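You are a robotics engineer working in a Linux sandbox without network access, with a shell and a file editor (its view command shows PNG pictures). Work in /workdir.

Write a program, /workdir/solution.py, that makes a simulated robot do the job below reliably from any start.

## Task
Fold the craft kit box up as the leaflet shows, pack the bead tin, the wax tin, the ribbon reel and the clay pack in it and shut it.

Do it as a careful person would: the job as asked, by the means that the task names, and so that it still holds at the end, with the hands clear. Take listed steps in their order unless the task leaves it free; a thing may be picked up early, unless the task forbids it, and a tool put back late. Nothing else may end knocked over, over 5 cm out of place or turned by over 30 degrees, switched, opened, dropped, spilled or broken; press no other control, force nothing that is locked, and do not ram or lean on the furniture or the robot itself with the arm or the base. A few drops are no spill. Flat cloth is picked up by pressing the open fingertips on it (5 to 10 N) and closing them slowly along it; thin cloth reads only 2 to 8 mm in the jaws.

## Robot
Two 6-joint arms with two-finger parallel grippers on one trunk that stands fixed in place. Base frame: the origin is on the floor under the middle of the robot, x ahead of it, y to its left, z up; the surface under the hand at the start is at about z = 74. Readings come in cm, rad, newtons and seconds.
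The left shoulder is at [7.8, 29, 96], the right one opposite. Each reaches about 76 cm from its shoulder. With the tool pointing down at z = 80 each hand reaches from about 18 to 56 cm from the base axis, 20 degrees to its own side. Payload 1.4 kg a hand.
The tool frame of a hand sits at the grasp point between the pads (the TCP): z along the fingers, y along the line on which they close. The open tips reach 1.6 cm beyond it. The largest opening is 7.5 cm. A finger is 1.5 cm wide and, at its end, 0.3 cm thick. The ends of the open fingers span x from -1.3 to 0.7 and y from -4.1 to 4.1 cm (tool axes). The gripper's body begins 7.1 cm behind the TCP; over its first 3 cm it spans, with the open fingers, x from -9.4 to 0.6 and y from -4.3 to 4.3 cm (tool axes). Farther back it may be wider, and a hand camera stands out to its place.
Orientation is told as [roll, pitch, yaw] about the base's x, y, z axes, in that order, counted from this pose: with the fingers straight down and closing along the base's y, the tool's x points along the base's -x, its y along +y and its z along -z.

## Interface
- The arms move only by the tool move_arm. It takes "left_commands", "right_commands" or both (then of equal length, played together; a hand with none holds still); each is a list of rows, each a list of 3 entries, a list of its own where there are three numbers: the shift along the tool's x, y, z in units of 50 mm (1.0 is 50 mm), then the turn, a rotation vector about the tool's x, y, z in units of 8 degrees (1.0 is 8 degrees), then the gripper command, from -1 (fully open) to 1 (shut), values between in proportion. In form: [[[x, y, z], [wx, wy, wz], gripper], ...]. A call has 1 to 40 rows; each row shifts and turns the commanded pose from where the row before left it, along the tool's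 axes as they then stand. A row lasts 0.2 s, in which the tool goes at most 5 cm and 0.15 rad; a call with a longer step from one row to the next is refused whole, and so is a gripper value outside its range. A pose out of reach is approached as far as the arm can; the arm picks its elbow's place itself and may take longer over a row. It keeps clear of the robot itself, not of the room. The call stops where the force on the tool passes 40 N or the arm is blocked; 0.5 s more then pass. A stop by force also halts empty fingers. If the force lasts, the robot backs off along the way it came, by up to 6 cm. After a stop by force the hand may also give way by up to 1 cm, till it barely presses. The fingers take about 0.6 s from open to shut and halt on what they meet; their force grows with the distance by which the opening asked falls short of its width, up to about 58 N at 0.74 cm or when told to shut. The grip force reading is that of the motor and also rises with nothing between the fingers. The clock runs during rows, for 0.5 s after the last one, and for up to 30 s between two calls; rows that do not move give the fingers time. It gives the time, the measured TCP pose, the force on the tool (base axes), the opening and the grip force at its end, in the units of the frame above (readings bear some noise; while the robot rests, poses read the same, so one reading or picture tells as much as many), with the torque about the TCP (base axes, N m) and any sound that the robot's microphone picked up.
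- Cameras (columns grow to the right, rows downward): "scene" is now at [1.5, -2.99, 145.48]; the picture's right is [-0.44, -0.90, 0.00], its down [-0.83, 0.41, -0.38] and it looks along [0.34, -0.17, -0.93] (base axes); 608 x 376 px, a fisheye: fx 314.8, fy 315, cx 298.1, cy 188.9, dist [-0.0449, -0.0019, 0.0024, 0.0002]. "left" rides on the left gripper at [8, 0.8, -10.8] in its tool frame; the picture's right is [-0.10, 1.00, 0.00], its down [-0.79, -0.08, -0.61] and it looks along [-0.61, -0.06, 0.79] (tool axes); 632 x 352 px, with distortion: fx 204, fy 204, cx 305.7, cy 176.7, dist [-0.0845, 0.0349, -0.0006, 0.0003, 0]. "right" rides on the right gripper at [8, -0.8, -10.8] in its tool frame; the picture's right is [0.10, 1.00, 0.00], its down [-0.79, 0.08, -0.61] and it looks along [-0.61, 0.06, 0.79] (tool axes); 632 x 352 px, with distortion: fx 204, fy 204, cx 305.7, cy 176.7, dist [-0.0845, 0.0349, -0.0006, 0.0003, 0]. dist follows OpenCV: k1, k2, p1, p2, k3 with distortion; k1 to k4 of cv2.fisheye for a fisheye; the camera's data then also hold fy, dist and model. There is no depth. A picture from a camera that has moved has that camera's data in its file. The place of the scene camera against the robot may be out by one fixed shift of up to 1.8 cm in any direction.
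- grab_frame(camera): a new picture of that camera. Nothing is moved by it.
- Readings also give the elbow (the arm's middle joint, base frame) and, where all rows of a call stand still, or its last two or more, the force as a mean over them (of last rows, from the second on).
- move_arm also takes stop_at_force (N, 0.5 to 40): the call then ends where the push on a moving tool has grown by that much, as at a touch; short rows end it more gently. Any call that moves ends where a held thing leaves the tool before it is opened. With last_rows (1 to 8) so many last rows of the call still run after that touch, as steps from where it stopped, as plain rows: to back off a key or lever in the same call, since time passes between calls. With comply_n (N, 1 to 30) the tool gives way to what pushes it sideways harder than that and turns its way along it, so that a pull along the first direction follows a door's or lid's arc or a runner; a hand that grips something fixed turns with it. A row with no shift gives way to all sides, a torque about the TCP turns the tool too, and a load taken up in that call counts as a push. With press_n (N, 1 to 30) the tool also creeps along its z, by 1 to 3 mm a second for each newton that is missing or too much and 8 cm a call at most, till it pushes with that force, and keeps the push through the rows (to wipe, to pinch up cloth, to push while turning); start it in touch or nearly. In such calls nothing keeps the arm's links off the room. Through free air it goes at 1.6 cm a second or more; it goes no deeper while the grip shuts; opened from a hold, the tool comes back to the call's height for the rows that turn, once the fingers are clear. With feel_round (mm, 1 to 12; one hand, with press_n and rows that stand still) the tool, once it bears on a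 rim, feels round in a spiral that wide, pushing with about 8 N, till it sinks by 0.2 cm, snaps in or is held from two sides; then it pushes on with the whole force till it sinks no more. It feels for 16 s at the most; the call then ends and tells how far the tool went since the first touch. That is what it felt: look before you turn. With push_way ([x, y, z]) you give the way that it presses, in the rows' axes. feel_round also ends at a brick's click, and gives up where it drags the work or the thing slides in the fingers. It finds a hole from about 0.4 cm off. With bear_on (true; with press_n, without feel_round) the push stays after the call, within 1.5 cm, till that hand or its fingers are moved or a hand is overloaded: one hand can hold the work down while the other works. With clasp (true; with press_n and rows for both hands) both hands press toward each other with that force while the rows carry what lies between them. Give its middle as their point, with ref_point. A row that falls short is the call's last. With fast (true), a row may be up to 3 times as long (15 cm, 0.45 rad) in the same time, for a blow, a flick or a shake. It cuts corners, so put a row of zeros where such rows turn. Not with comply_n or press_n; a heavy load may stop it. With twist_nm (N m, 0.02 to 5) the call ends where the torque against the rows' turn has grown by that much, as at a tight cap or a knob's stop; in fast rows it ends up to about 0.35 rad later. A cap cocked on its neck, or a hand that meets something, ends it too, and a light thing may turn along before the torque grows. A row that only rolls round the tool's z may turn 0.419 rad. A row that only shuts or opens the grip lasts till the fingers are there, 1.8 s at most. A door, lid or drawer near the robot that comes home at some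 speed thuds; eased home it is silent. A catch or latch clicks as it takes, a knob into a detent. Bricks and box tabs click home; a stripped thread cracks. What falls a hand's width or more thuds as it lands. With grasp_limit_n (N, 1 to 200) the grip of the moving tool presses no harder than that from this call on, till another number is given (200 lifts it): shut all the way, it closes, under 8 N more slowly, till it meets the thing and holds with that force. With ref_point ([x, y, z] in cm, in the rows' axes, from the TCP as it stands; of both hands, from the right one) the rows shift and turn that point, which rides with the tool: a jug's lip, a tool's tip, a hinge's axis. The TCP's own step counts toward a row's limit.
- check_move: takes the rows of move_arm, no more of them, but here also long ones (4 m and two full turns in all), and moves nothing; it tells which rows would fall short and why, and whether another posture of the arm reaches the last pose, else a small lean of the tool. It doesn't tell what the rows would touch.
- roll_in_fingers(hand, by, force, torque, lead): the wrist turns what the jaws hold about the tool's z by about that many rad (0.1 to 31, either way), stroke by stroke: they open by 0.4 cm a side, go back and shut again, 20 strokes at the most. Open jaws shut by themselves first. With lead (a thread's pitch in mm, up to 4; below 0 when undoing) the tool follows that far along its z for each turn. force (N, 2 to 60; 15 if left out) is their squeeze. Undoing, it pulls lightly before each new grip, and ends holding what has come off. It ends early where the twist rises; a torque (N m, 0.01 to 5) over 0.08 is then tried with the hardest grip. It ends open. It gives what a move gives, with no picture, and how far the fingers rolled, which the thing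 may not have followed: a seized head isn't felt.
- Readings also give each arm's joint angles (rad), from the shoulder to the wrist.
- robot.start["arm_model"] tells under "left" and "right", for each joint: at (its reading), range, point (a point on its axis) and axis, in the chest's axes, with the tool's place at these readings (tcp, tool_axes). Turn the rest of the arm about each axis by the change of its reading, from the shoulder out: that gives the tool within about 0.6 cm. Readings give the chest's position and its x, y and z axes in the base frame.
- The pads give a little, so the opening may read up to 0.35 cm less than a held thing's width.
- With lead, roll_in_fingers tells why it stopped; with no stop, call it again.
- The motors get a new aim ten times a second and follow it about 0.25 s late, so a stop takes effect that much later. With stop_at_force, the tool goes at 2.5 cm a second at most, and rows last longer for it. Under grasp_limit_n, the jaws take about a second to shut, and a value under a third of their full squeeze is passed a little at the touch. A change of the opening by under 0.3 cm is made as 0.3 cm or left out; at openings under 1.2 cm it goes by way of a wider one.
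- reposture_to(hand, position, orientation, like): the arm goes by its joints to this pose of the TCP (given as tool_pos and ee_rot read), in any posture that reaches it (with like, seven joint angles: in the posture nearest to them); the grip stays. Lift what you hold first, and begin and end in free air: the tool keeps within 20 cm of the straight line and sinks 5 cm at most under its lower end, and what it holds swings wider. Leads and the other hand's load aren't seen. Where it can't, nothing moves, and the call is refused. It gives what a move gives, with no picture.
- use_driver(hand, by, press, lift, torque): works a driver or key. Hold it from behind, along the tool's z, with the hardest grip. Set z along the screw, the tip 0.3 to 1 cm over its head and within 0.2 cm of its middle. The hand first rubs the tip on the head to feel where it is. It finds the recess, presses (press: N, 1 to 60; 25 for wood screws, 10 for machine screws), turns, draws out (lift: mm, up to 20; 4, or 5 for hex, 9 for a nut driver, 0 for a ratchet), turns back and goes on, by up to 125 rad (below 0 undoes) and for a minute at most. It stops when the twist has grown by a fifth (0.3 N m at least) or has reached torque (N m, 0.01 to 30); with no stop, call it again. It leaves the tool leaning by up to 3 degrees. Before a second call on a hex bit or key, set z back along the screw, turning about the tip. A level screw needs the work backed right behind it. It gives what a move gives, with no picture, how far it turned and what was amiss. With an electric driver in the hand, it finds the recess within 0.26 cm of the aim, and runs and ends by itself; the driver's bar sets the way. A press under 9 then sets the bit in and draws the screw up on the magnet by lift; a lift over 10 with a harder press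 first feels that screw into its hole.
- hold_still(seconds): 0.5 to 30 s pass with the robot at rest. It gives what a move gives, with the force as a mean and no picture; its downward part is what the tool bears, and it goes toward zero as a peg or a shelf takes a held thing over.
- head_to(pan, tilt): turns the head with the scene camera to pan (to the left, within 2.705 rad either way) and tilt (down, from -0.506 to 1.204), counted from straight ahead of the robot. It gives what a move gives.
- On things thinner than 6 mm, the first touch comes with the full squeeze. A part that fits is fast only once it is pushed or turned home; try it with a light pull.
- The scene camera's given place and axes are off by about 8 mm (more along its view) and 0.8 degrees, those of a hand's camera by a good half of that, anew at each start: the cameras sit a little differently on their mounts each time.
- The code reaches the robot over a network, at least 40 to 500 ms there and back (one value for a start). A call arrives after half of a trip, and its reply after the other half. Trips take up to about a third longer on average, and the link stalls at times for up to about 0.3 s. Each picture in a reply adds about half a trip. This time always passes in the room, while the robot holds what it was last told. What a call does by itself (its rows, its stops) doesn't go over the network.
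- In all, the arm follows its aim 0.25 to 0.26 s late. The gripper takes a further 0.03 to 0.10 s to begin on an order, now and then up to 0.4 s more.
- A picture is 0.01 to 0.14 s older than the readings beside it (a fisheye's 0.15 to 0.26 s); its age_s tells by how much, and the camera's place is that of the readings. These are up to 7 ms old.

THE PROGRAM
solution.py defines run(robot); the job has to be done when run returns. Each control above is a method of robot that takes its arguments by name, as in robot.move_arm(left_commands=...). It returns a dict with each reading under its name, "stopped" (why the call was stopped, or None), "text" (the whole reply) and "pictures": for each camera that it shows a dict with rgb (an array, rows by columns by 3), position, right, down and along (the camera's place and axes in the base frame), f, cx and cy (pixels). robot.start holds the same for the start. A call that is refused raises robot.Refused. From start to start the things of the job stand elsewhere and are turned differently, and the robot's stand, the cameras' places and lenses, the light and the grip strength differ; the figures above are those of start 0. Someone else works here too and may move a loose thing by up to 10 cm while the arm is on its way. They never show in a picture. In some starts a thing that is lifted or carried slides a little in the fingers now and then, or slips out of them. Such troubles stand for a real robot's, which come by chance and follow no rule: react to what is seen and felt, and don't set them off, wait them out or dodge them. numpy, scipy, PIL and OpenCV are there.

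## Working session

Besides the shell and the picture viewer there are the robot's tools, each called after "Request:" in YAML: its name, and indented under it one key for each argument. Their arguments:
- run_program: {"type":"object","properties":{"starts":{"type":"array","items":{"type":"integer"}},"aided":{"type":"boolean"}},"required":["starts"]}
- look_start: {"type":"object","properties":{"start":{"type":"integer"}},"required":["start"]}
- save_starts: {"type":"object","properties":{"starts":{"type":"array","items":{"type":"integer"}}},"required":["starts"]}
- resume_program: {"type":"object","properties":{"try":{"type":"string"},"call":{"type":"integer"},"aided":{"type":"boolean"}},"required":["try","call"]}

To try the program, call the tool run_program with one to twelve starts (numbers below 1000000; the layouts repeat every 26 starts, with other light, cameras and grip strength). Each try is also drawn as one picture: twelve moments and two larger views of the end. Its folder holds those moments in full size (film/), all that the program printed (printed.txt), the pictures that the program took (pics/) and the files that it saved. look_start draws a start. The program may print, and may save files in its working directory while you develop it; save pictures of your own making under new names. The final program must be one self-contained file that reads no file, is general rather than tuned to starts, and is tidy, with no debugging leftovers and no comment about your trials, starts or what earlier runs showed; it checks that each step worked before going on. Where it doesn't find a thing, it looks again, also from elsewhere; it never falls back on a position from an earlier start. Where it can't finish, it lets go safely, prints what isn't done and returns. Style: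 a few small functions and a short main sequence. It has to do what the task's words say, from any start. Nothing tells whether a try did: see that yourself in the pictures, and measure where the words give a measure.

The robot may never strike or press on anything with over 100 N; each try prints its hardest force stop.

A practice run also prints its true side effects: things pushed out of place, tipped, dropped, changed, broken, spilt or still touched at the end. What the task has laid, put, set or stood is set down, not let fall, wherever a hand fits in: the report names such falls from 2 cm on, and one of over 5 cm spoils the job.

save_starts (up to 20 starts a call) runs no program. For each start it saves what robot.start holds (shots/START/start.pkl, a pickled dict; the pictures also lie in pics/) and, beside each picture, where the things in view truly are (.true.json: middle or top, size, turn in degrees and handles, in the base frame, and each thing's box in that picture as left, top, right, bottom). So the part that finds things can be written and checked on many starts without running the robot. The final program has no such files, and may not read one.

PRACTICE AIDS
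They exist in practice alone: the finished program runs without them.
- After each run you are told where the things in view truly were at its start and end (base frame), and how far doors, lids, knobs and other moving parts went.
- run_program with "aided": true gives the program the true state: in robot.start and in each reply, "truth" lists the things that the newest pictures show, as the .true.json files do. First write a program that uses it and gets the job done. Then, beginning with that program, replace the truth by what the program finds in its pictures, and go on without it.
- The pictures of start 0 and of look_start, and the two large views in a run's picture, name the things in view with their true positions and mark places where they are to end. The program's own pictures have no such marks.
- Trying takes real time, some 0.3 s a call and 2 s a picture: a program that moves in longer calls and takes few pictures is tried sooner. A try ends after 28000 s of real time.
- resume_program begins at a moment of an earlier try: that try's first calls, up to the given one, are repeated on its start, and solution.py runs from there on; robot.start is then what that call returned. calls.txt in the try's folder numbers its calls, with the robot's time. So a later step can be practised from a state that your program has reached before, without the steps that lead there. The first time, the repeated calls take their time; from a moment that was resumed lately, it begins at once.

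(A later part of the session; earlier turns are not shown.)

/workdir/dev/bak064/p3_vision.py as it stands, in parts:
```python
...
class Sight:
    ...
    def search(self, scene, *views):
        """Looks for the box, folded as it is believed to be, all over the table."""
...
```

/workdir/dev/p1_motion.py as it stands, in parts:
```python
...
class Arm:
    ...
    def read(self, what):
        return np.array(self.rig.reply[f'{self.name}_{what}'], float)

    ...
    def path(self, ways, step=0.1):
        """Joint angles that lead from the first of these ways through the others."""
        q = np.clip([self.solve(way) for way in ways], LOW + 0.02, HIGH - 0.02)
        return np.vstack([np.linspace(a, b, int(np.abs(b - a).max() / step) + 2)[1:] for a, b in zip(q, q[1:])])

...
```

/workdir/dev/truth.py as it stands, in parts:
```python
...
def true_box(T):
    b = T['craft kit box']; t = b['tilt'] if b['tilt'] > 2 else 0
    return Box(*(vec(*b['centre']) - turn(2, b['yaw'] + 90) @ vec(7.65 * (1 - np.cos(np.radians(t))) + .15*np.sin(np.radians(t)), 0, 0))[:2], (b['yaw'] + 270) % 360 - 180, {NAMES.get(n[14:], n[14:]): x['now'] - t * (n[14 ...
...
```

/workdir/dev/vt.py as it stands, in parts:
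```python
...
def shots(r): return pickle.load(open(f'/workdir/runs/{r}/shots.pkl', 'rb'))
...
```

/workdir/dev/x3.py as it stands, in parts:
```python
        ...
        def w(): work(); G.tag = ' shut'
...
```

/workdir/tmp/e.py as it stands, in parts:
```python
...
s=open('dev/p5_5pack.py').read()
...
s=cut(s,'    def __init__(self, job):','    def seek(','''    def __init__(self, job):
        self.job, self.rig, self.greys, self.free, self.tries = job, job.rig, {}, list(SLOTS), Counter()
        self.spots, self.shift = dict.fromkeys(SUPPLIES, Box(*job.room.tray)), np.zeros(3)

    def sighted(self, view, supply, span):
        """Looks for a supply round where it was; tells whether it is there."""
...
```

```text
truly, at the end (base frame, cm): craft kit box middle [34.7, 18.2, 74.1], turned -60.0 degrees; bead tin middle [36.0, 23.2, 75.2], turned -118.0 degrees; craft kit box inside top [34.9, 18.2, 74.3], turned -60.0 degrees; wax tin middle [34.4, 14.4, 75.2], turned 76.0 degrees; ribbon reel middle [39.0, 17.3, 75.2], turned 3.0 degrees; clay pack middle [69.2, -5.5, 75.3], turned -45.0 degrees; craft kit box left side middle [30.4, 25.7, 76.6], turned to 89.1 degrees (shut 90.0, open 0.0); craft kit box wall top middle [28.4, 14.5, 79.0], turned to 90.0 degrees (shut 90.0, open 0.0); craft kit box left back ear middle [38.3, 27.1, 76.6], turned to 85.1 degrees (shut 90.0, open 0.0); craft kit box front wall middle [28.1, 14.3, 76.6], turned to 89.4 degrees (shut 90.0, open 0.0); craft kit box left lid wing middle [46.6, 34.3, 80.5], turned to 96.3 degrees (shut 90.0, open 0.0); craft kit box back wall middle [43.3, 23.1, 75.1], turned to 23.0 degrees (shut 90.0, open 0.0); craft kit box right back ear middle [44.1, 16.7, 76.6], turned to 88.6 degrees (shut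 90.0, open 0.0); craft kit box lid middle [50.9, 27.6, 78.7], turned to -1.1 degrees (shut 90.0, open 0.0); craft kit box right side middle [39.1, 10.7, 76.6], turned to 89.4 degrees (shut 90.0, open 0.0); craft kit box lid flap middle [57.1, 31.2, 83.2], turned to 52.5 degrees (shut 90.0, open 0.0)
truly, parts that move: craft kit box front wall turns from 90 (shut) to 0 (open) degrees: -0 at the start, -0 to 90.8 on the way, 89.4 at the end; craft kit box left side turns from 90 (shut) to 0 (open) degrees: 0 at the start, 0 to 144.8 on the way, 89.1 at the end; craft kit box wall top turns from 90 (shut) to 0 (open) degrees: -0 at the start, -0 to 97.5 on the way, 90 at the end; craft kit box left front ear turns from 90 (shut) to 0 (open) degrees: -0 at the start, -19.7 to 168.5 on the way, 89.6 at the end; craft kit box inner wall turns from 90 (shut) to 0 (open) degrees: 0 at the start, 0 to 110.4 on the way, 89.2 at the end; craft kit box back wall turns from 90 (shut) to 0 (open) degrees: -0 at the start, -1.1 to 32.5 on the way, 23 at the end; craft kit box right side turns from 90 (shut) to 0 (open) degrees: 0 at the start, 0 to 140.2 on the way, 89.4 at the end; craft kit box left back ear turns from 90 (shut) to 0 (open) degrees: 0 at the start, -19.7 to 165.6 on the way, 85.1 at the end
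Traceback (most recent call last):
  File "solution.py", line 2104, in run
    try: f(robot)
         ~^^^^^^^
  File "solution.py", line 2174, in run
    for n in names[names.index(G.stage) + 1 if CP else 0:]: STEPS[n](job); checkpoint(job, n)
                                                            ~~~~~~~~^^^^^
  File "solution.py", line 2158, in pack_all
    pack_supplies(job)
    ~~~~~~~~~~~~~^^^^^
  File "solution.py", line 1858, in pack_supplies
    packer.fetch(min(packer.loose, key=lambda supply: packer.picks(supply)[0].cost - 4 * (supply.length - supply.width)))
    ~~~~~~~~~~~~^^^^^^^^^^^^^^^^^^^^^^^^^^^^^^^^^^^^^^^^^^^^^^^^^^^^^^^^^^^^^^^^^^^^^^^^^^^^^^^^^^^^^^^^^^^^^^^^^^^^^^^^^
  File "solution.py", line 1825, in fetch
    return self.draw_tray(spot)
           ~~~~~~~~~~~~~~^^^^^^
  File "solution.py", line 2155, in dt
    def dt(s, spot): a = s.shift; _dt(s, spot); say(' draw c%d' % G.n, s.job.room.tray, s.shift, item('supplies tray'))
                                  ~~~^^^^^^^^^
  File "solution.py", line 1759, in draw_tray
    self.job.arrange(toll=lambda places: 15 * np.maximum(6 - apart_on_table(rims(self.job.box, places), track), 0))
    ~~~~~~~~~~~~~~~~^^^^^^^^^^^^^^^^^^^^^^^^^^^^^^^^^^^^^^^^^^^^^^^^^^^^^^^^^^^^^^^^^^^^^^^^^^^^^^^^^^^^^^^^^^^^^^^
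  File "solution.py", line 2058, in dev_arrange
    if max(p.cost for p in plans) > 15 or len(plans) > 1: say('   plans', *['%s%.0f:%s' % (p.arm.name[0], p.cost, str(p.notes).replace(' ', '')[:34]) for p in plans])
       ~~~^^^^^^^^^^^^^^^^^^^^^^^
ValueError: max() iterable argument is empty

start 101: the program ran to its end; ended at 1568 s after 620 calls; force stops 0; side effects: none; picture: runs/071_start101/film.png
truly, at the start (base frame, cm): craft kit box middle [31.6, 20.5, 74.1], turned -103.0 degrees; bead tin middle [32.0, -12.4, 75.3], turned -74.0 degrees; craft kit box inside top [31.7, 20.5, 74.3], turned -103.0 degrees; wax tin middle [34.6, -21.7, 75.3], turned -74.0 degrees; ribbon reel middle [41.2, -9.8, 75.3], turned -74.0 degrees; clay pack middle [43.8, -19.1, 75.3], turned -74.0 degrees; supplies tray middle [37.9, -15.8, 74.5], turned -74.0 degrees; craft kit box right side middle [29.1, 9.7, 74.1], turned to 0.0 degrees (shut 90.0, open 0.0); craft kit box right back ear middle [38.9, 7.5, 74.1], turned to 0.0 degrees (shut 90.0, open 0.0); craft kit box back wall middle [41.4, 18.3, 74.1], turned to -0.0 degrees (shut 90.0, open 0.0); craft kit box right front ear middle [19.1, 12.0, 74.1], turned to -0.0 degrees (shut 90.0, open 0.0); craft kit box front wall middle [21.8, 22.8, 74.1], turned to -0.0 degrees (shut 90.0, open 0.0); craft kit box wall top middle [19.1, 23.4, 74.1], turned to -0.0 degrees (shut 90.0, open 0.0); craft kit box left side middle [34.0, 31.3, 74.1], turned to 0.0 degrees (shut 90.0, open 0.0); craft kit box inner wall middle [16.5, 24.0, 74.1], turned to -0.0 degrees (shut 90.0, open 0.0); craft kit box right lid wing middle [48.8, 6.3, 74.1], turned to 0.0 degrees (shut 90.0, open 0.0)
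truly, at the end (base frame, cm): craft kit box middle [37.8, 13.5, 74.1], turned -167.0 degrees; craft kit box wall top middle [36.1, 20.7, 79.0], turned to 80.6 degrees (shut 90.0, open 0.0); craft kit box front wall middle [36.0, 21.0, 76.6], turned to 89.5 degrees (shut 90.0, open 0.0); craft kit box inner wall middle [36.2, 20.3, 76.7], turned to 98.5 degrees (shut 90.0, open 0.0); craft kit box lid flap middle [36.3, 19.9, 76.8], turned to 86.4 degrees (shut 90.0, open 0.0); craft kit box lid middle [37.9, 12.9, 78.9], turned to 93.3 degrees (shut 90.0, open 0.0); craft kit box right lid wing middle [30.0, 11.3, 77.0], turned to 93.6 degrees (shut 90.0, open 0.0); craft kit box right side middle [29.3, 11.6, 76.6], turned to 89.7 degrees (shut 90.0, open 0.0); supplies tray middle [38.0, -15.8, 74.5], turned -74.0 degrees; craft kit box left side middle [46.2, 15.5, 76.6], turned to 89.8 degrees (shut 90.0, open 0.0); craft kit box right back ear middle [33.6, 5.0, 76.6], turned to 89.4 degrees (shut 90.0, open 0.0); craft kit box back wall middle [39.5, 6.0, 76.6], turned to 87.4 degrees (shut 90.0, open 0.0); box folding leaflet middle [54.9, 56.1, 87.3], turned -95.0 degrees
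truly, parts that move: craft kit box right side turns from 90 (shut) to 0 (open) degrees: 0 at the start, 0 to 144 on the way, 89.7 at the end; craft kit box right back ear turns from 90 (shut) to 0 (open) degrees: 0 at the start, -16.2 to 166.9 on the way, 89.4 at the end; craft kit box back wall turns from 90 (shut) to 0 (open) degrees: -0 at the start, -0.1 to 90.5 on the way, 87.4 at the end; craft kit box right front ear turns from 90 (shut) to 0 (open) degrees: -0 at the start, -16.1 to 161.5 on the way, 89.6 at the end; craft kit box front wall turns from 90 (shut) to 0 (open) degrees: -0 at the start, -0.1 to 92 on the way, 89.5 at the end; craft kit box wall top turns from 90 (shut) to 0 (open) degrees: -0 at the start, -0 to 97.3 on the way, 80.6 at the end; craft kit box left side turns from 90 (shut) to 0 (open) degrees: 0 at the start, 0 to 146 on the way, 89.8 at the end; craft kit box inner wall turns from 90 (shut) to 0 (open) degrees: -0 at the start, -2 to 116.4 on the way, 98.5 at the end

start 90: the program ran to its end; ended at 1386 s after 651 calls; force stops 1, the hardest at 40 N; side effects: none; picture: runs/071_start90/film.png
truly, at the start (base frame, cm): craft kit box middle [42.0, 11.6, 74.1], turned -82.0 degrees; bead tin middle [27.8, -20.9, 75.3], turned -38.0 degrees; craft kit box inside top [42.2, 11.6, 74.3], turned -82.0 degrees; wax tin middle [35.4, -26.7, 75.3], turned -38.0 degrees; ribbon reel middle [33.7, -13.3, 75.3], turned -38.0 degrees; clay pack middle [41.3, -19.1, 75.3], turned -38.0 degrees; craft kit box inner wall middle [26.7, 9.3, 74.1], turned to 0.0 degrees (shut 90.0, open 0.0); craft kit box wall top middle [29.4, 9.7, 74.1], turned to -0.0 degrees (shut 90.0, open 0.0); craft kit box front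 wall middle [32.1, 10.1, 74.1], turned to -0.0 degrees (shut 90.0, open 0.0); craft kit box right front ear middle [33.5, -0.9, 74.1], turned to -0.0 degrees (shut 90.0, open 0.0); craft kit box left front ear middle [30.3, 21.0, 74.1], turned to -0.0 degrees (shut 90.0, open 0.0); supplies tray middle [34.5, -20.0, 74.5], turned -38.0 degrees; craft kit box right side middle [43.7, 0.6, 74.1], turned to 0.0 degrees (shut 90.0, open 0.0); craft kit box left side middle [40.4, 22.5, 74.1], turned to 0.0 degrees (shut 90.0, open 0.0); craft kit box back wall middle [52.0, 13.1, 74.1], turned to -0.0 degrees (shut 90.0, open 0.0); craft kit box right back ear middle [53.6, 2.1, 74.1], turned to 0.0 degrees (shut 90.0, open 0.0)
truly, at the end (base frame, cm): craft kit box middle [40.5, 4.6, 74.1], turned -147.0 degrees; bead tin middle [39.5, 0.7, 75.2], turned 117.0 degrees; craft kit box inside top [40.6, 4.4, 74.3], turned -147.0 degrees; wax tin middle [41.4, 9.2, 75.2], turned 119.0 degrees; ribbon reel middle [44.4, 4.1, 75.2], turned -18.0 degrees; clay pack middle [36.2, 4.9, 75.2], turned 34.0 degrees; supplies tray middle [34.5, -20.1, 74.5], turned -37.0 degrees; craft kit box wall top middle [36.5, 10.7, 79.0], turned to 80.7 degrees (shut 90.0, open 0.0); craft kit box front wall middle [36.3, 11.0, 76.6], turned to 89.5 degrees (shut 90.0, open 0.0); craft kit box inner wall middle [36.7, 10.4, 76.7], turned to 98.3 degrees (shut 90.0, open 0.0); craft kit box lid flap middle [37.0, 10.0, 76.3], turned to 84.6 degrees (shut 90.0, open 0.0); craft kit box right front ear middle [31.7, 7.6, 76.6], turned to 89.6 degrees (shut 90.0, open 0.0); craft kit box lid middle [40.9, 4.0, 78.6], turned to 95.1 degrees (shut 90.0, open 0.0); craft kit box left side middle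 [47.8, 9.3, 76.6], turned to 89.8 degrees (shut 90.0, open 0.0); craft kit box right lid wing middle [34.0, -0.3, 76.8], turned to 92.0 degrees (shut 90.0, open 0.0); craft kit box right side middle [33.3, -0.2, 76.6], turned to 89.8 degrees (shut 90.0, open 0.0)
truly, parts that move: craft kit box inner wall turns from 90 (shut) to 0 (open) degrees: 0 at the start, 0 to 106.3 on the way, 98.3 at the end; craft kit box wall top turns from 90 (shut) to 0 (open) degrees: -0 at the start, -0 to 96.3 on the way, 80.7 at the end; craft kit box front wall turns from 90 (shut) to 0 (open) degrees: -0 at the start, -0 to 90.9 on the way, 89.5 at the end; craft kit box right front ear turns from 90 (shut) to 0 (open) degrees: -0 at the start, -19.3 to 162 on the way, 89.6 at the end; craft kit box left front ear turns from 90 (shut) to 0 (open) degrees: -0 at the start, -18.5 to 157.2 on the way, 89.6 at the end; craft kit box right side turns from 90 (shut) to 0 (open) degrees: 0 at the start, 0 to 144.1 on the way, 89.8 at the end; craft kit box left side turns from 90 (shut) to 0 (open) degrees: 0 at the start, 0 to 143.8 on the way, 89.8 at the end; craft kit box back wall turns from 90 (shut) to 0 (open) degrees: -0 at the start, -0.5 to 90.5 on the way, 87.5 at the end
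```

```bash
cd /workdir; sed -i 's/if max(p.cost for p in plans) > 15/if max([p.cost for p in plans], default=0) > 15/' dev/devlib.py; grep -n "default=0" dev/devlib.py | cut -c1-100; cut -c1-200 runs/071_start79/log.txt | sed -n '/== front/,$p'; grep -H "STOP" runs/071_*/log.txt | grep -v "left the tool" | cut -c1-220
```

```text
51:    if max([p.cost for p in plans], default=0) > 15 or len(plans) > 1: say('   plans', *['%s%.0f:
== front c321 t697 real 1035
   plans l20:(-1,87,(10,20,30,45,62,72,80,56,32
   look 72 l True -0.1,0.6,-0.1,0.0 {'T': '81/89', 'I': '97/89', 'rbe': '76/41'}
   look 73 ls True -0.0,0.6,0.3,0.0 {'T': '82/89', 'I': '96/89', 'B': '6/0', 'rbe': '76/42'}
 tip c329 t721 #73 [33.6 4.7 y111] L0
   look 74 l True -0.2,0.6,0.1,0.0 {'T': '82/89', 'I': '96/89', 'B': '5/0', 'L': '0/10', 'rbe': '76/42'}
   look 75 ls True -0.0,0.6,-0.1,0.0 {'T': '82/89', 'I': '96/89', 'B': '6/0', 'L': '0/11', 'rbe': '76/42'}
   slide l0 34,5,111 31,6,111 32,6,112
   look 76 l True -0.1,0.7,-0.2,0.0 {'T': '83/89', 'I': '95/89', 'B': '6/0', 'rbe': '76/42'}
   look 77 ls True -0.0,0.6,-0.5,0.0 {'B': '9/0', 'rbe': '76/42'}
 tip c343 t752 #77 [30.3 9.1 y113] L16 lbe89
   blame l 0.7,1.0,1.1,1.1,1.6,-0.5
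   look 78 l True -0.1,0.7,-0.8,0.0 {'B': '9/0', 'L': '0/15', 'rbe': '76/42'}
   look 79 ls True -0.1,0.6,-0.4,0.0 {'B': '9/-1', 'L': '0/14', 'rbe': '76/42'}
   slide l1 30,10,112 34,6,112 34,6,114
   plans l25:(-1,87,(10,20,30,45,70,80,88,64,40
   look 80 l True -0.1,0.6,-0.4,0.0 {'B': '8/-1', 'rbe': '76/42'}
   look 81 ls True -0.0,0.5,-0.1,0.0 {'B': '9/0', 'rbe': '76/42'}
 tip c357 t784 #81 [32.2 9.7 y114] 
   blame l 0.6,1.1,1.0,1.2,1.6,-0.5
   look 82 l True -0.1,0.6,-0.2,0.0 {'B': '9/0', 'L': '0/16', 'rbe': '76/42'}
   look 83 ls True 0.0,0.6,0.2,0.0 {'B': '9/-1', 'L': '0/15', 'rbe': '76/42'}
   slide l0 32,10,114 31,6,104 31,6,104
   plans l25:(-1,87,(10,20,30,45,62,72,80,56,32
   look 84 l True -0.1,0.7,0.0,0.0 {'B': '9/-1', 'rbe': '76/42'}
   look 85 ls True -0.0,0.5,0.5,0.0 {'B': '11/-1', 'rbe': '76/42'}
 tip c371 t815 #85 [30.5 8.3 y104] 
   blame l 0.7,0.9,1.3,1.0,1.6,-0.6
FAILED the back wall is not creased
last [30.5 8.3 y104] 
end real 1182
runs/071_start101/log.txt:   STOP 466 stopped in row 6 (left hand): the arm was blocked (hand on something outside); the commanded pose is now the measured on
runs/071_start118/log.txt:   STOP 166 stopped in row 11 (left hand): the force on the tool passed its limit at 50 N (the readings are from after the stop); th
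runs/071_start124/log.txt:   STOP 126 stopped in row 11 (right hand): the force on the tool passed its limit at 40 N (the readings are from after the stop); t
runs/071_start84/log.txt:   STOP 122 stopped in row 11 (left hand): the force on the tool passed its limit at 40 N (the readings are from after the stop); th
runs/071_start90/log.txt:   STOP 641 stopped in row 7 (right hand): the force on the tool passed its limit at 40 N (the readings are from after the stop); th
runs/071_start92/log.txt:   STOP 342 stopped in row 7 (left hand): the arm was blocked; the commanded pose is now the measured one
runs/071_start93/log.txt:   STOP 95 stopped in row 2 (left hand): the force on the tool passed its limit at 40 N (the readings are from after the stop); the
runs/071_start98/log.txt:   STOP 339 stopped in row 3 (left hand): the force on the tool passed its limit at 40 N (the readings are from after the stop); the
runs/071_start99/log.txt:   STOP 136 stopped in row 10 (left hand): the force on the tool passed its limit at 40 N (the readings are from after the stop); th
```

```bash
cd /workdir; n=$(grep "== front" runs/071_start79/log.txt | sed -E 's/.* c([0-9]+) .*/\1/'); awk -v n=$n '$1>=n' runs/071_start79/moves.txt | cut -c1-200; cat runs/071_start79/printed.txt | tail -3
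```

```text
322 r rows 20 t704.6 at 28.6,-28.0,98.2 miss -0.4,-0.0,0.2 lead -0.4,-0.0,-0.1 1 deg want 0,0,0 F 1,-1,1 w0.0/0.0 g42 [33.8 1.6 y112] L0
323 l rows 14 t708.1 at 42.9,3.1,81.4 miss -0.0,0.5,-1.0 lead 0.5,-0.8,0.4 2 deg want 0,0,0 F -2,1,-1 w4.0/4.0 g0 [33.8 1.6 y112] 
325 l rows 9 t711.6 at 42.7,3.2,75.6 miss -0.1,0.6,-0.8 lead -0.2,-0.3,-0.4 1 deg want 0,0,0 F 0,-1,5 w0.2/0.0 g55 [34.0 1.7 y112] RS90
326 l rows 35 t719.3 at 42.2,5.5,80.1 miss 0.4,0.0,-0.6 lead -0.5,-0.1,0.1 2 deg want 0,0,0 F -1,1,-1 w0.2/0.0 g55 [33.4 4.7 y112] B-6
327 l rows 8 t721.8 at 40.4,8.8,84.8 miss -0.2,0.4,-1.0 lead -0.4,0.0,1.1 2 deg want 0,0,0 F 1,-1,-1 w3.0/3.0 g0 [33.6 4.7 y111] B-1
330 l rows 9 t726.9 at 40.9,10.9,81.8 miss -0.3,0.5,-0.7 lead 0.2,-0.4,0.3 2 deg want 0,0,0 F -3,1,-1 w4.0/4.0 g0 [33.6 4.7 y111] 
332 l rows 10 t730.5 at 40.5,11.0,75.6 miss -0.4,0.6,-0.8 lead -0.1,-0.2,-0.3 1 deg want 0,0,0 F 0,-1,3 w0.2/0.0 g55 [33.6 4.6 y111 t6] B-7 L12
333 l rows 9 t733.0 at 38.6,11.7,75.7 miss 0.1,0.7,-0.8 lead -0.1,-0.7,1.2 2 deg want 0,0,0 F 2,-2,0 w0.2/0.0 g55 [31.8 5.4 y112 t4] B-4
334 l rows 8 t735.5 at 38.9,11.8,81.6 miss -0.1,0.5,-0.8 lead 0.5,-0.5,1.9 3 deg want 0,0,0 F -0,0,-1 w3.0/3.0 g0 [31.8 5.4 y112] B0
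337 l rows 7 t738.5 at 40.8,6.4,81.7 miss -0.3,0.4,-0.7 lead 0.1,-0.3,0.3 1 deg want 0,0,0 F -2,1,0 w4.0/4.0 g0 [31.8 5.4 y112] 
339 l rows 9 t742.0 at 40.4,7.1,75.6 miss -0.4,0.6,-0.8 lead 0.0,-0.1,-0.3 1 deg want 0,0,0 F 1,-1,4 w0.2/0.0 g55 [31.5 5.2 y112] 
340 l rows 37 t750.1 at 39.2,10.3,81.1 miss 0.1,0.1,-0.5 lead -0.1,-0.1,0.1 1 deg want 0,0,0 F -2,1,-0 w0.2/0.0 g54 [30.3 8.9 y112 t7] B-10 L15 lbe90
341 l rows 8 t752.6 at 38.1,13.4,86.3 miss 0.1,0.2,-0.4 lead 0.3,-0.3,1.5 3 deg want 0,0,0 F 0,-0,-1 w3.0/3.0 g0 [30.3 9.1 y113] B-1
344 l rows 8 t757.8 at 37.5,15.3,81.9 miss -0.3,0.4,-0.5 lead 0.2,-0.3,0.2 1 deg want 0,0,0 F -2,1,0 w4.0/4.0 g0 [30.3 9.1 y113] 
346 l rows 10 t761.5 at 37.1,15.6,75.8 miss -0.5,0.6,-0.6 lead -0.0,-0.2,-0.4 1 deg want 0,0,0 F -0,0,4 w0.2/0.0 g55 [30.2 8.9 y113 t6] B-7 L12
347 l rows 9 t764.0 at 40.8,12.4,76.1 miss -0.6,1.1,-0.4 lead 0.3,-1.1,-0.0 1 deg want 0,0,0 F -2,3,1 w0.2/0.0 g55 [33.9 5.8 y114 t6] L14
348 l rows 8 t766.5 at 41.8,11.9,81.5 miss -0.1,0.5,-0.9 lead 0.5,-0.5,2.1 3 deg want 0,0,0 F 0,-0,-0 w3.0/3.0 g0 [33.9 5.9 y114] B-2
351 l rows 7 t770.4 at 42.9,7.2,81.8 miss -0.2,0.4,-0.6 lead -0.0,-0.3,0.2 1 deg want 0,0,0 F -2,2,0 w4.0/4.0 g0 [33.9 5.9 y114] 
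353 l rows 10 t774.0 at 42.5,7.8,75.7 miss -0.4,0.5,-0.7 lead 0.0,-0.1,-0.5 1 deg want 0,0,0 F 0,-0,4 w0.2/0.0 g56 [33.7 5.7 y114] 
354 l rows 37 t782.1 at 41.1,11.0,81.2 miss 0.0,0.1,-0.6 lead -0.1,-0.1,0.2 1 deg want 0,0,0 F -1,1,0 w0.2/0.0 g56 [32.2 9.4 y114 t6] B-9
355 l rows 8 t784.6 at 39.8,14.0,86.2 miss 0.0,0.2,-0.6 lead 0.4,-0.2,1.7 3 deg want 0,0,0 F -0,0,-0 w3.0/3.0 g0 [32.2 9.7 y114] B-1 L16
358 l rows 8 t790.0 at 39.1,16.1,81.9 miss -0.4,0.4,-0.5 lead 0.3,-0.3,0.2 0 deg want 0,0,0 F -2,1,0 w4.0/4.0 g0 [32.2 9.7 y114] 
360 l rows 10 t793.8 at 38.9,16.4,75.8 miss -0.5,0.6,-0.7 lead -0.0,-0.2,-0.3 1 deg want 0,0,0 F 1,0,0 w0.2/0.0 g55 [32.1 9.4 y115 t6] B-7 L13
361 l rows 9 t796.2 at 39.0,10.7,75.9 miss -0.1,0.6,-0.6 lead 0.1,-0.4,0.2 1 deg want 0,0,0 F -3,1,-1 w0.2/0.0 g55 [31.3 5.2 y104 t5] 
362 l rows 8 t798.7 at 39.6,10.5,81.5 miss -0.1,0.3,-0.9 lead 0.5,-0.3,2.0 3 deg want 0,0,0 F -1,0,-1 w3.0/3.0 g0 [31.2 5.2 y104] B-1 L16
365 l rows 4 t802.1 at 40.0,5.3,81.7 miss -0.4,0.2,-0.8 lead 0.2,-0.1,0.4 1 deg want 0,0,0 F -1,2,-0 w4.0/4.0 g0 [31.2 5.2 y104] 
367 l rows 9 t805.6 at 39.9,5.5,75.6 miss -0.3,0.4,-0.9 lead -0.2,-0.0,-0.3 0 deg want 0,0,0 F 0,-1,3 w0.2/0.0 g55 [31.0 5.2 y104] 
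368 l rows 35 t813.2 at 39.4,7.8,80.1 miss 0.0,0.1,-0.6 lead -0.1,-0.1,0.2 1 deg want 0,0,0 F -1,1,-1 w0.2/0.0 g55 [30.4 8.2 y104 t3] B-7
369 l rows 8 t815.7 at 38.6,11.1,85.2 miss 0.1,0.2,-0.7 lead 0.4,-0.3,1.8 3 deg want 0,0,0 F -0,-1,-1 w3.0/3.0 g0 [30.5 8.3 y104] B-1
```

```bash
cd /workdir; grep -n "rbe" runs/071_start79/moves.txt | cut -c1-200 | tail -12; cut -c1-170 runs/071_start79/log.txt | sed -n '/== ears/,/== front/p'; for p in "118 166" "124 126" "84 122" "99 136" "93 95" "98 339" "90 641"; do set -- $p; echo "--- $1"; awk -v n=$2 '$1>=n-3 && $1<=n+1' runs/071_start$1/moves.txt | cut -c1-190; done; grep -c "passed its limit" runs/06[69]_*/log.txt runs/070_*/log.txt | grep -v ":0"
```

```text
53:83 l rows 12 t192.9 at 35.4,20.8,74.1 miss -0.2,0.3,-0.2 lead -1.4,1.7,-3.5 9 deg want 0,0,-17 F -0,0,18 w7.4/7.5 g0 [33.8 24.3 y39] RS82 rfe-9 rbe-9
151:245 l rows 25 t555.9 at 36.3,11.0,76.5 miss 0.5,-0.7,0.6 lead 1.1,-0.4,1.2 3 deg want 2,-3,0 F 1,2,-2 w0.0/0.0 g42 [33.4 2.2 y113] RS77 rbe119
152:246 l rows 17 t560.0 at 35.6,15.5,81.2 miss -0.1,0.5,-0.6 lead 0.7,-0.4,1.6 3 deg want 0,0,0 F -0,-0,-1 w0.0/0.0 g41 [33.4 2.2 y113] RS75 rbe66
154:251 l rows 22 t573.1 at 38.9,11.6,74.8 miss -1.0,2.5,-0.7 lead 1.2,-2.5,0.2 5 deg want 0,0,0 F -6,9,12 w1.5/1.5 g2 [33.7 1.8 y111] RS88 rbe136
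155:252 l rows 15 t576.8 at 37.0,15.8,81.7 miss -0.1,0.2,-0.3 lead 0.7,-0.3,1.3 3 deg want 0,0,0 F 0,1,-0 w6.1/6.0 g0 [33.7 1.8 y111] RS81 rbe72
162:266 l rows 22 t601.6 at 39.1,11.3,74.9 miss -0.6,2.6,-0.6 lead 0.9,-2.7,0.1 5 deg want 0,0,0 F -4,9,12 w1.5/1.5 g0 [33.3 1.3 y110] RS83 rbe135
163:267 l rows 15 t605.4 at 37.1,15.5,81.6 miss -0.1,0.3,-0.4 lead 0.7,-0.4,1.3 3 deg want 0,0,0 F -0,0,-0 w6.0/6.0 g0 [33.2 1.4 y110] RS78 rbe75
171:282 l rows 10 t636.5 at 40.1,9.6,75.5 miss -0.6,0.8,-0.9 lead -0.1,-0.5,-0.2 1 deg want 0,0,0 F 0,0,4 w0.2/0.0 g55 [34.1 1.3 y112] RS88 rbe24
187:301 r rows 3 t664.9 at 35.6,-1.9,77.3 miss 0.1,-0.6,-0.1 lead -0.6,-2.4,-2.2 7 deg want 2,-3,-4 F -2,1,5 w4.7/4.4 g1 [33.9 1.6 y111] F89 T89 I36 LS89 lfe91 rfe90 rbe22
192:306 r rows 5 t670.5 at 36.6,-4.0,76.0 miss 0.2,-0.2,0.8 lead -0.2,-0.2,-1.2 1 deg want 0,0,0 F -1,-0,5 w2.1/2.2 g4 [34.0 1.5 y112] I67 lfe90 rbe20
195:309 r rows 8 t676.4 at 36.6,-4.4,76.0 miss -0.1,-0.1,0.2 lead -1.0,-0.6,-1.6 4 deg want 0,0,-4 F -1,-4,6 w0.9/0.0 g55 [34.0 1.5 y112] F90 T75 I105 rbe22
197:311 l rows 10 t681.7 at 39.4,11.9,81.0 miss -0.3,0.4,-0.7 lead -0.4,-0.0,0.8 2 deg want 0,0,0 F 1,-0,-0 w3.0/3.0 g0 [33.9 1.6 y112] rbe42
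== ears c273 t609 real 900
   plans l6:(-1,87,[18]) r2:(-1,0,-20,30)
   look 67 r True -0.1,0.5,-0.6,0.0 {'rbe': '76/24'}
   look 68 rls True 0.1,0.8,0.8,-3.0 {'F': '66/74', 'LS': '84/78', 'rbe': '76/23'}
 raised c292 #68 34.0,2.4,111.8 66,3,-2 [33.9 1.6 y111 t3] F74 T5 I4 B-2 L14 LS78 RS91 rbe23
   look 69 lrs True 0.0,0.5,-0.2,0.0 {'rbe': '76/41'}
 lock c314 t681 #69 [33.9 1.6 y112] F90 T76 I103 B0 LS88 RS88 rfe90 rbe42
   look 70 r True -0.3,0.3,-0.4,0.0 {'rbe': '76/41'}
   TEXT 318 heard: click, click
   look 71 rs True -0.0,0.6,-0.3,0.0 {'T': '80/89', 'I': '98/89', 'rbe': '76/41'}
 seat_tabs c321 t697 #71 [33.8 1.6 y112] T89 I90
   blame r 0.6,0.6,1.8,0.8,1.6,1.8
== front c321 t697 real 1035
--- 118
163 r rows 3 t386.7 at 44.6,-8.8,76.0 miss -0.0,-0.0,-0.4 lead -1.4,-0.5,-4.1 4 deg want 0,0,-12 F -1,-1,13 w0.2/0.0 g60 [37.9 -2.8 y67] 
164 l rows 30 t393.5 at 29.4,13.1,80.6 miss -0.9,0.7,-0.9 lead 0.3,-0.5,0.0 2 deg want 0,0,0 F 1,0,0 w0.0/0.0 g46 [37.9 -2.8 y67] 
166 l rows 26 t396.8 at 29.4,13.3,74.7 miss -5.6,6.9,-1.2 lead 0.0,0.0,0.0 0 deg want -2,-3,0 F 0,0,2 w0.0/0.0 g0 [37.9 -2.8 y67] 
--- 124
124 r rows 5 t272.2 at 39.2,0.2,81.1 miss -0.0,-0.0,0.1 lead -0.1,-0.2,-0.6 2 deg want 0,0,0 F -3,-2,0 w7.5/7.5 g0 [32.7 2.9 y51] 
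126 r rows 13 t275.1 at 38.6,0.2,74.3 miss -0.3,-0.1,-0.0 lead 0.0,0.0,0.0 0 deg want 0,0,-24 F -0,-1,2 w7.5/7.5 g0 [32.7 2.9 y51] 
--- 84
120 l rows 5 t273.1 at 44.0,21.8,81.2 miss 0.1,0.1,0.2 lead -0.2,-0.0,-0.6 2 deg want 0,0,0 F -1,0,-0 w7.5/7.5 g0 [40.1 27.5 y35] 
122 l rows 13 t276.3 at 43.3,22.2,74.3 miss -0.1,-0.1,0.0 lead 0.0,0.0,0.0 0 deg want 0,0,-24 F -1,-0,1 w7.5/7.5 g0 [40.1 27.5 y35] 
--- 99
134 l rows 13 t330.0 at 45.4,16.9,73.7 miss -0.2,-0.0,-0.6 lead -1.8,0.0,-6.9 3 deg want 0,0,-24 F 2,-1,25 w7.5/7.5 g0 [47.7 24.0 y11] 
135 l rows 4 t336.5 at 45.3,17.0,73.8 miss -0.3,0.1,-0.5 lead -1.8,-0.1,-6.9 3 deg want 0,0,-24 F 0,-0,24 w6.5/4.9 g16 [47.8 23.8 y12] 
136 l rows 22 t339.3 at 45.6,16.5,74.4 miss -0.0,-0.1,0.1 lead 0.0,0.0,0.0 0 deg want -1,4,-24 F -1,-0,2 w6.0/4.5 g2 [47.8 24.0 y11] RS28
--- 93
92 l rows 22 t226.6 at 42.6,26.8,73.6 miss -0.2,-0.2,-0.7 lead 1.1,-5.0,-7.1 14 deg want 0,-4,-24 F -3,6,22 w4.2/4.1 g7 [45.2 19.6 y6] LS67
93 l rows 6 t228.7 at 42.5,28.1,74.6 miss -0.3,1.2,0.3 lead 1.0,-6.5,-7.6 19 deg want 0,-4,-24 F -0,6,24 w4.1/0.0 g16 [45.2 19.4 y6] LS65
94 l rows 3 t230.1 at 42.5,27.6,74.4 miss -0.3,0.7,0.1 lead 0.3,-1.6,-2.7 7 deg want 0,0,-12 F 1,1,11 w4.0/4.1 g11 [45.2 19.4 y6] LS57
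95 l rows 9 t231.2 at 42.6,26.2,73.7 miss -0.2,-0.7,-0.6 lead 0.0,0.0,0.0 0 deg want 0,0,-12 F 1,-1,2 w4.6/7.5 g0 [45.3 19.2 y6] LS47
--- 98
336 l rows 4 t692.9 at 48.3,27.4,74.1 miss -0.3,0.2,-0.2 lead -2.5,1.7,-7.0 7 deg want 0,0,-24 F 1,-0,27 w5.9/4.9 g14 [28.2 21.1 y2 t25] 
337 l rows 22 t697.8 at 48.3,28.2,73.9 miss -0.3,-0.1,-0.4 lead -1.1,-4.9,-9.2 14 deg want 0,-4,-24 F 0,4,24 w4.3/4.0 g6 [28.2 21.1 y2 t25] lw54
338 l rows 6 t699.6 at 48.3,29.9,74.7 miss -0.4,1.7,0.4 lead -0.9,-6.9,-9.2 21 deg want 0,-4,-24 F 1,4,24 w3.6/0.0 g14 [28.1 21.0 y1 t25] lw45
339 l rows 3 t700.8 at 48.3,29.4,74.7 miss -0.3,1.1,0.4 lead 0.0,0.0,0.0 0 deg want 0,0,-12 F -2,1,2 w3.6/3.6 g0 [28.0 21.0 y0 t24] lw24
--- 90
639 l rows 12 t1368.3 at 36.9,8.6,78.8 miss 0.3,0.4,-0.4 lead 1.2,-1.7,1.3 5 deg want 2,-3,0 F -2,4,-0 w0.0/0.0 g38 [41.4 3.4 y-60] B87 L90 tk104
639 r rows 12 t1368.3 at 39.5,1.9,79.0 miss -0.7,-0.2,-0.9 lead -4.8,-3.0,-6.0 13 deg want -2,3,-16 F 2,-4,18 w0.0/0.0 g39 [41.4 3.4 y-60] 
640 l rows 1 t1369.3 at 36.9,8.6,78.7 miss 0.3,0.5,-0.5 lead -0.5,-0.3,0.2 2 deg want 0,0,0 F -0,2,0 w0.0/0.0 g38 [41.4 3.4 y-60] 
640 r rows 1 t1369.3 at 39.5,1.7,78.9 miss -0.7,-0.4,-1.0 lead -3.5,-4.5,-6.5 14 deg want 0,0,-16 F 0,-1,16 w0.0/0.0 g39 [41.4 3.4 y-60] 
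641 l rows 7 t1371.3 at 34.1,11.5,80.7 miss 0.5,-1.4,-2.3 lead 0.0,0.0,0.0 0 deg want 0,0,0 F -1,-1,-1 w0.0/0.0 g38 [40.2 4.8 y-57] L95 tk85
runs/066_start41/log.txt:1
runs/066_start49/log.txt:1
runs/066_start50/log.txt:1
runs/069_start5026/log.txt:1
runs/070_start53/log.txt:1
runs/070_start58/log.txt:1
runs/070_start64/log.txt:2
runs/070_start70/log.txt:1
runs/070_start72/log.txt:2
runs/070_start75/log.txt:1
```

```bash
cd /workdir; sed -n '/^def fit/,$p' dev/p3_vision.py
```

```text
def fit(start, errors, doubt, view):
    """Moves the box, its creases and the camera onto the picture's edges, each as far as the doubt about it allows."""
    box, change, prior, own = start, np.zeros(len(doubt)), np.linalg.inv(doubt), CAMERAS[view.camera]
    least = np.full(len(doubt), -np.inf)
    least[3:len(UNKNOWNS)] = [-(30 if 'ear' in name else 2) - angle for name, angle in {'tilt': start.tilt, **start.angles}.items()]
    for narrowing in (1.6, 1.6, 1.1, 0.8, 0.55, 0.4, 0.28, 0.2, 0.12, 0.06, 0):
        R, t = frames = box.frames()
        points, out, panel, rim = seen_edges(frames, view.correct((errors + change)[own]))
        if len(points) < 10:
            return Fit(0, 0, start, errors, doubt)
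        pull = out / np.sum(out ** 2, -1)[:, None]
        spin = lambda axis, about: np.radians(np.sum(np.cross(axis, points[:, None] - about) * pull[:, None], -1))
        J = np.zeros((len(points), len(doubt)))
        J[:, :len(UNKNOWNS)] = np.hstack([pull[:, :2], spin(Z, vec(box.x, box.y, 0)),
                                          spin(box.R[:, 1], box.world(vec(7.65, 0, 0))) * ~MOVED_BY[panel, list(PANELS).index('back'), None],
                                          spin(apply(R, HINGES[:, 1]), apply(R, HINGES[:, 0]) + t) * MOVED_BY[panel]])
        J[:, own] = -np.hstack([spin(view.turns, view.pivots), pull])
        scale = np.clip(narrowing * np.sqrt(np.sum(J @ doubt * J, 1)), 1.5, 24)
        miss, sure, blur, known = edge_offsets(view, points, out, rim, scale)
        weight = trust = sure * np.where(rim, 1, np.clip((10 - scale) / 6, 0, 1)) / (2 + blur + 0.3 * scale ** 2) / 2
        for _ in range(3):
            H = J.T @ (J * weight[:, None]) + prior
            step = np.linalg.solve(H, J.T @ (weight * miss) - prior @ change)
            weight = trust / (1 + ((miss - J @ step) / (0.5 * scale + 0.5)) ** 2)
        change = np.maximum(change + step, least)
        box = start.changed(dict(zip(UNKNOWNS, change)))
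    pixels = view.pixels(points)
    crowd = np.exp(-np.sum((pixels[:, None] - pixels) ** 2, -1) / 18).sum(1)
    support = known / crowd @ (sure - np.where(rim, 0.45, 0.3)) - 0.25 * change @ prior @ change
    return Fit(support, known @ (sure > 0.5) / max(known.sum(), 30), box, errors + change, np.linalg.inv(H))


def find_box(scene, box):
    """Looks for the box, folded as it is, all over the table."""
    points, out, _, rim = seen_edges(box.moved().frames(), Overhead(scene.picture))
    points, out = points[rim][::4], unit(out[rim][::4])
    place, _ = locate([(scene, scene.pinkness())], np.vstack([points - 1.2 * out, points - 3.5 * out]), points + 1.5 * out,
                      [(18, 62), (-10, 38), (box.yaw - 120, box.yaw + 130)], (2, 2, 10))
    return box.moved(*place)


def follow(box, errors, doubt, views):
    """Fits a guess to one view after the other, to the whole scene first if the place is in doubt."""
    support = seen = 0
    for view in sorted(views, key=lambda view: (view.camera == 'scene') != (doubt[0, 0] > 1)):
        drift = np.zeros(len(doubt))
        drift[CAMERAS[view.camera]] = (view.camera != 'scene') * vec(0.03, 0.03, 0.03, 0.2, 0.2, 0.2, 0.12, 0.12, 0.12)
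        found = fit(box, errors, doubt + np.diag(drift ** 2), view)
        support += found.support
        if found.share > 0.55 and found.support > 5:
            seen, (box, errors, doubt) = seen + 1, found[2:]
    return Belief(support, seen, box, errors, doubt)


class Sight:
    """What is believed of the box and of the errors of the arms and the cameras, with the doubt about it all."""

    def __init__(self, rig):
        self.rig, self.box, self.guesses, self.fingers = rig, Box(0, 0, 0), ({},), {'left': [], 'right': []}
        self.errors, self.doubt = np.zeros(len(FIRST_DOUBT)), np.diag(FIRST_DOUBT ** 2)

    def view(self, camera):
        picture = self.rig.picture(camera)
        balls = np.vstack([arm.balls()[0] for arm in self.rig.arms])
        if camera == 'scene':
            view = View(camera, picture, np.tile(picture['position'], (6, 1)), np.tile(np.eye(3), (2, 1)), balls)
        else:
            arm = getattr(self.rig, camera)
            view = View(camera, picture, *forward(arm.side, inverse(arm.side, *arm.reading()))[2:], balls)
            self.remount(view, arm)
        return view.correct(self.errors[CAMERAS[camera]])

    def remount(self, view, arm):
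        """Shifts a hand camera on its mount so that it sees the fingers' ends where they are."""
        (p, R), seen = arm.reading(), self.fingers[arm.name]
        ends = finger_ends(view, p, R) if arm.width() > OPEN - 0.06 else None
        if ends is not None:
            seen.append(ends)
        if seen:
            shift = least_squares(lambda m: (view.pixels(p + (FINGER_ENDS - m) @ R.T) - np.median(seen, 0)).ravel(), np.zeros(3)).x
            view.picture = {**view.picture, 'position': view.picture['position'] + R @ shift}

    def expect(self, box=None, guesses=({},), place=0.0, **doubts):
        """Sets what the next look starts from: guesses at the angles, and more doubt about the place (cm) and the named angles."""
        doubts = {'x': place, 'y': place, 'yaw': 4 * place, **doubts}
        self.box, self.guesses = box or self.box, guesses
        self.doubt = self.doubt + np.diag(np.square([doubts.get(name, 0) for name in UNKNOWNS] + [0] * 27))

    def weigh(self, box, errors, doubt, views):
        return max((follow(box.folded(**guess), errors, doubt, views) for guess in self.guesses), key=lambda belief: belief.support)

    def afresh(self, scene, views):
        """What the views tell without what is believed of the box's place and of these cameras."""
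        kept = np.arange(len(self.errors)) >= 3
        for view in views:
            kept[CAMERAS[view.camera]] = view is scene
        return self.weigh(find_box(scene, self.box), self.errors * kept, self.doubt * np.outer(kept, kept) + np.diag(FIRST_DOUBT ** 2 * ~kept), views)

    def update(self, views):
        """Takes the guess that the views support most, and begins afresh if one of them disagrees; tells whether the box was seen."""
        belief = self.weigh(self.box, self.errors, self.doubt, views)
        for scene in [view for view in views if view.camera == 'scene' and belief.seen < len(views)]:
            other = self.afresh(scene.correct(self.errors[CAMERAS['scene']]), views)
            if other.seen > belief.seen and other.support > belief.support + 8:
                belief = other
        if belief.seen:
            (box, self.errors, self.doubt), self.guesses = belief[2:], ({},)
            self.box = box.folded(tilt=0) if box.tilt < box.angles['back'] + 8 else box.folded(back=0)
        for arm in self.rig.arms:
            error = self.errors[CAMERAS[arm.name]]
            arm.offsets, arm.shift = np.radians(error[:6]), error[6:]
        for view in views:
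            view.correct(self.errors[CAMERAS[view.camera]])
        return belief.seen > 0


class Overhead:
    """A view from far above."""

    def __init__(self, picture):
        self.eye, self.picture, self.clear = vec(0, 0, 900), picture, lambda points: True
```

```bash
cd /workdir; cat dev/truth.py | head -40; cat > tmp/t6.py <<'E'
exec(open('/workdir/dev/vt.py').read())
import os, re
for d in sorted(glob.glob('/workdir/runs/06[69]_start*') + glob.glob('/workdir/runs/07[01]_start*')):
    log = open(d + '/log.txt').read()
    if '== front' not in log: continue
    part = log.split('== front')[1].split('== back')[0]
    m = re.search(r' tip c\d+ t\d+ #(\d+) \[([^]]*)\](.*)', part)
    S = shots(os.path.basename(d)); looks = [s for s in S if 'seek' not in s]
    n = int(re.findall(r'#(\d+)', log.split('== front')[0])[-1]); s = S[n]
    b = true_box(s['T']); e = true_box(S[int(re.findall(r'#(\d+)|look (\d+)', log.split('== ears')[0])[-1][1] or 0)]['T']) if 0 else b
    tips = re.findall(r' tip c\d+ t\d+ #\d+ \[([^]]*)\](.*)', part)
    print(os.path.basename(d), 'lbe%d rbe%d' % (b.angles['left back ear'], b.angles['right back ear']), '|', *['%s %s |' % (' '.join(x.split()[2:]), ' '.join(w for w in y.split() if w[0] in 'BL' and w[1] != 'S')) for x, y in tips])
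E
python3 tmp/t6.py
```

```text
np.set_printoptions(legacy="1.25", precision=1, suppress=True, linewidth=200)
NAMES = {'front wall': 'front', 'wall top': 'top', 'inner wall': 'inner', 'back wall': 'back', 'left lid wing': 'left wing', 'right lid wing': 'right wing', 'lid flap': 'tuck'}
SHORT = {'front': 'F', 'top': 'T', 'inner': 'I', 'right side': 'RS', 'left side': 'LS', 'right front ear': 'rfe', 'left front ear': 'lfe', 'right back ear': 'rbe', 'left back ear': 'lbe', 'back': 'B', 'lid': 'L', 'left wing': 'lw', 'tuck': 'tk', 'right wing': 'rw', 'base': 'b'}
def true_box(T):
    b = T['craft kit box']; t = b['tilt'] if b['tilt'] > 2 else 0
    return Box(*(vec(*b['centre']) - turn(2, b['yaw'] + 90) @ vec(7.65 * (1 - np.cos(np.radians(t))) + .15*np.sin(np.radians(t)), 0, 0))[:2], (b['yaw'] + 270) % 360 - 180, {NAMES.get(n[14:], n[14:]): x['now'] - t * (n[14:] == 'back wall') for n, x in T.items() if 'now' in x}, t)
def draw(box, view, k=1, text=''):
    im = cv2.resize(view.picture['rgb'][..., ::-1], None, fx=k, fy=k, interpolation=cv2.INTER_CUBIC)
    pts, out, panel, rim = seen_edges(box.frames(), view)
    for p, r in zip(view.pixels(pts), rim): cv2.circle(im, tuple(int(x) for x in np.round(((p + .5) * k - .5) * 8)), 7, (255, 0, 0) if r else (0, 200, 0), -1, cv2.LINE_AA, 3)
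    cv2.putText(im, text, (5, 20), 0, .6, (0, 255, 0), 2); return im
066_start30 lbe87 rbe84 | y-47 B24 |
066_start33 lbe90 rbe86 | y47 B27 |
066_start37 lbe90 rbe88 | y-72 B27 |
066_start41 lbe90 rbe79 | y90 B30 |
066_start42 lbe86 rbe87 | y86 B27 |
066_start43 lbe88 rbe90 | y-104 B31 |
066_start44 lbe88 rbe89 | y-78 B30 |
066_start46 lbe88 rbe79 | y98 B26 |
066_start49 lbe88 rbe85 | y-59 B24 |
066_start50 lbe88 rbe88 | y57 B27 |
066_start51 lbe88 rbe89 | y-71 B28 |
069_start47 lbe88 rbe84 | y51 B30 L0 |
069_start5000 lbe87 rbe88 | y51 B27 |
069_start5006 lbe89 rbe84 | y55 B30 |
069_start5012 lbe91 rbe87 | y93 B30 |
069_start5015 lbe89 rbe89 | y-38 B24 |
069_start5018 lbe86 rbe88 | y94 B30 L0 |
069_start5019 lbe88 rbe85 | y114 t10 B14 | y96 B30 |
069_start5024 lbe87 rbe87 | y113 t7 B14 L-2 |
069_start5026 lbe89 rbe85 | y60 B28 |
069_start5027 lbe89 rbe82 | y49 B24 |
069_start5030 lbe87 rbe90 | y-49 B27 |
069_start5039 lbe86 rbe87 | y64 B31 |
070_start53 lbe87 rbe86 | y110 t3 B19 |
070_start55 lbe91 rbe86 | y112 t12 B14 |
070_start58 lbe88 rbe83 | y114 t13 B14 | y71 B31 |
070_start59 lbe92 rbe88 | y51 B27 |
070_start61 lbe90 rbe82 | y-87 B30 |
070_start64 lbe88 rbe90 | y-50 B23 |
070_start66 lbe90 rbe83 | y94 B30 |
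070_start67 lbe86 rbe73 | y116  | y116 B9 | y-114 B31 L10 |
070_start70 lbe87 rbe86 | y-80 B30 |
070_start72 lbe88 rbe85 | y94 B30 |
070_start73 lbe89 rbe88 | y65 B29 |
070_start75 lbe89 rbe83 | y-56 B24 |
071_start101 lbe90 rbe88 | y-42 B23 |
071_start118 lbe87 rbe88 | y117 t9 B14 | y58 B31 |
071_start119 lbe85 rbe89 | y83 B27 |
071_start124 lbe79 rbe87 | y58 B21 |
071_start79 lbe90 rbe41 | y111 L0 | y113 L16 | y114  | y104  |
071_start81 lbe88 rbe86 | y66 B30 |
071_start84 lbe89 rbe86 | y111 B27 |
071_start90 lbe88 rbe88 | y-50 B27 |
071_start92 lbe90 rbe86 | y60 B30 L0 |
071_start93 lbe90 rbe86 | y92 B31 |
071_start98 lbe88 rbe86 | y92 B29 |
071_start99 lbe86 rbe79 | y62 B28 |
```

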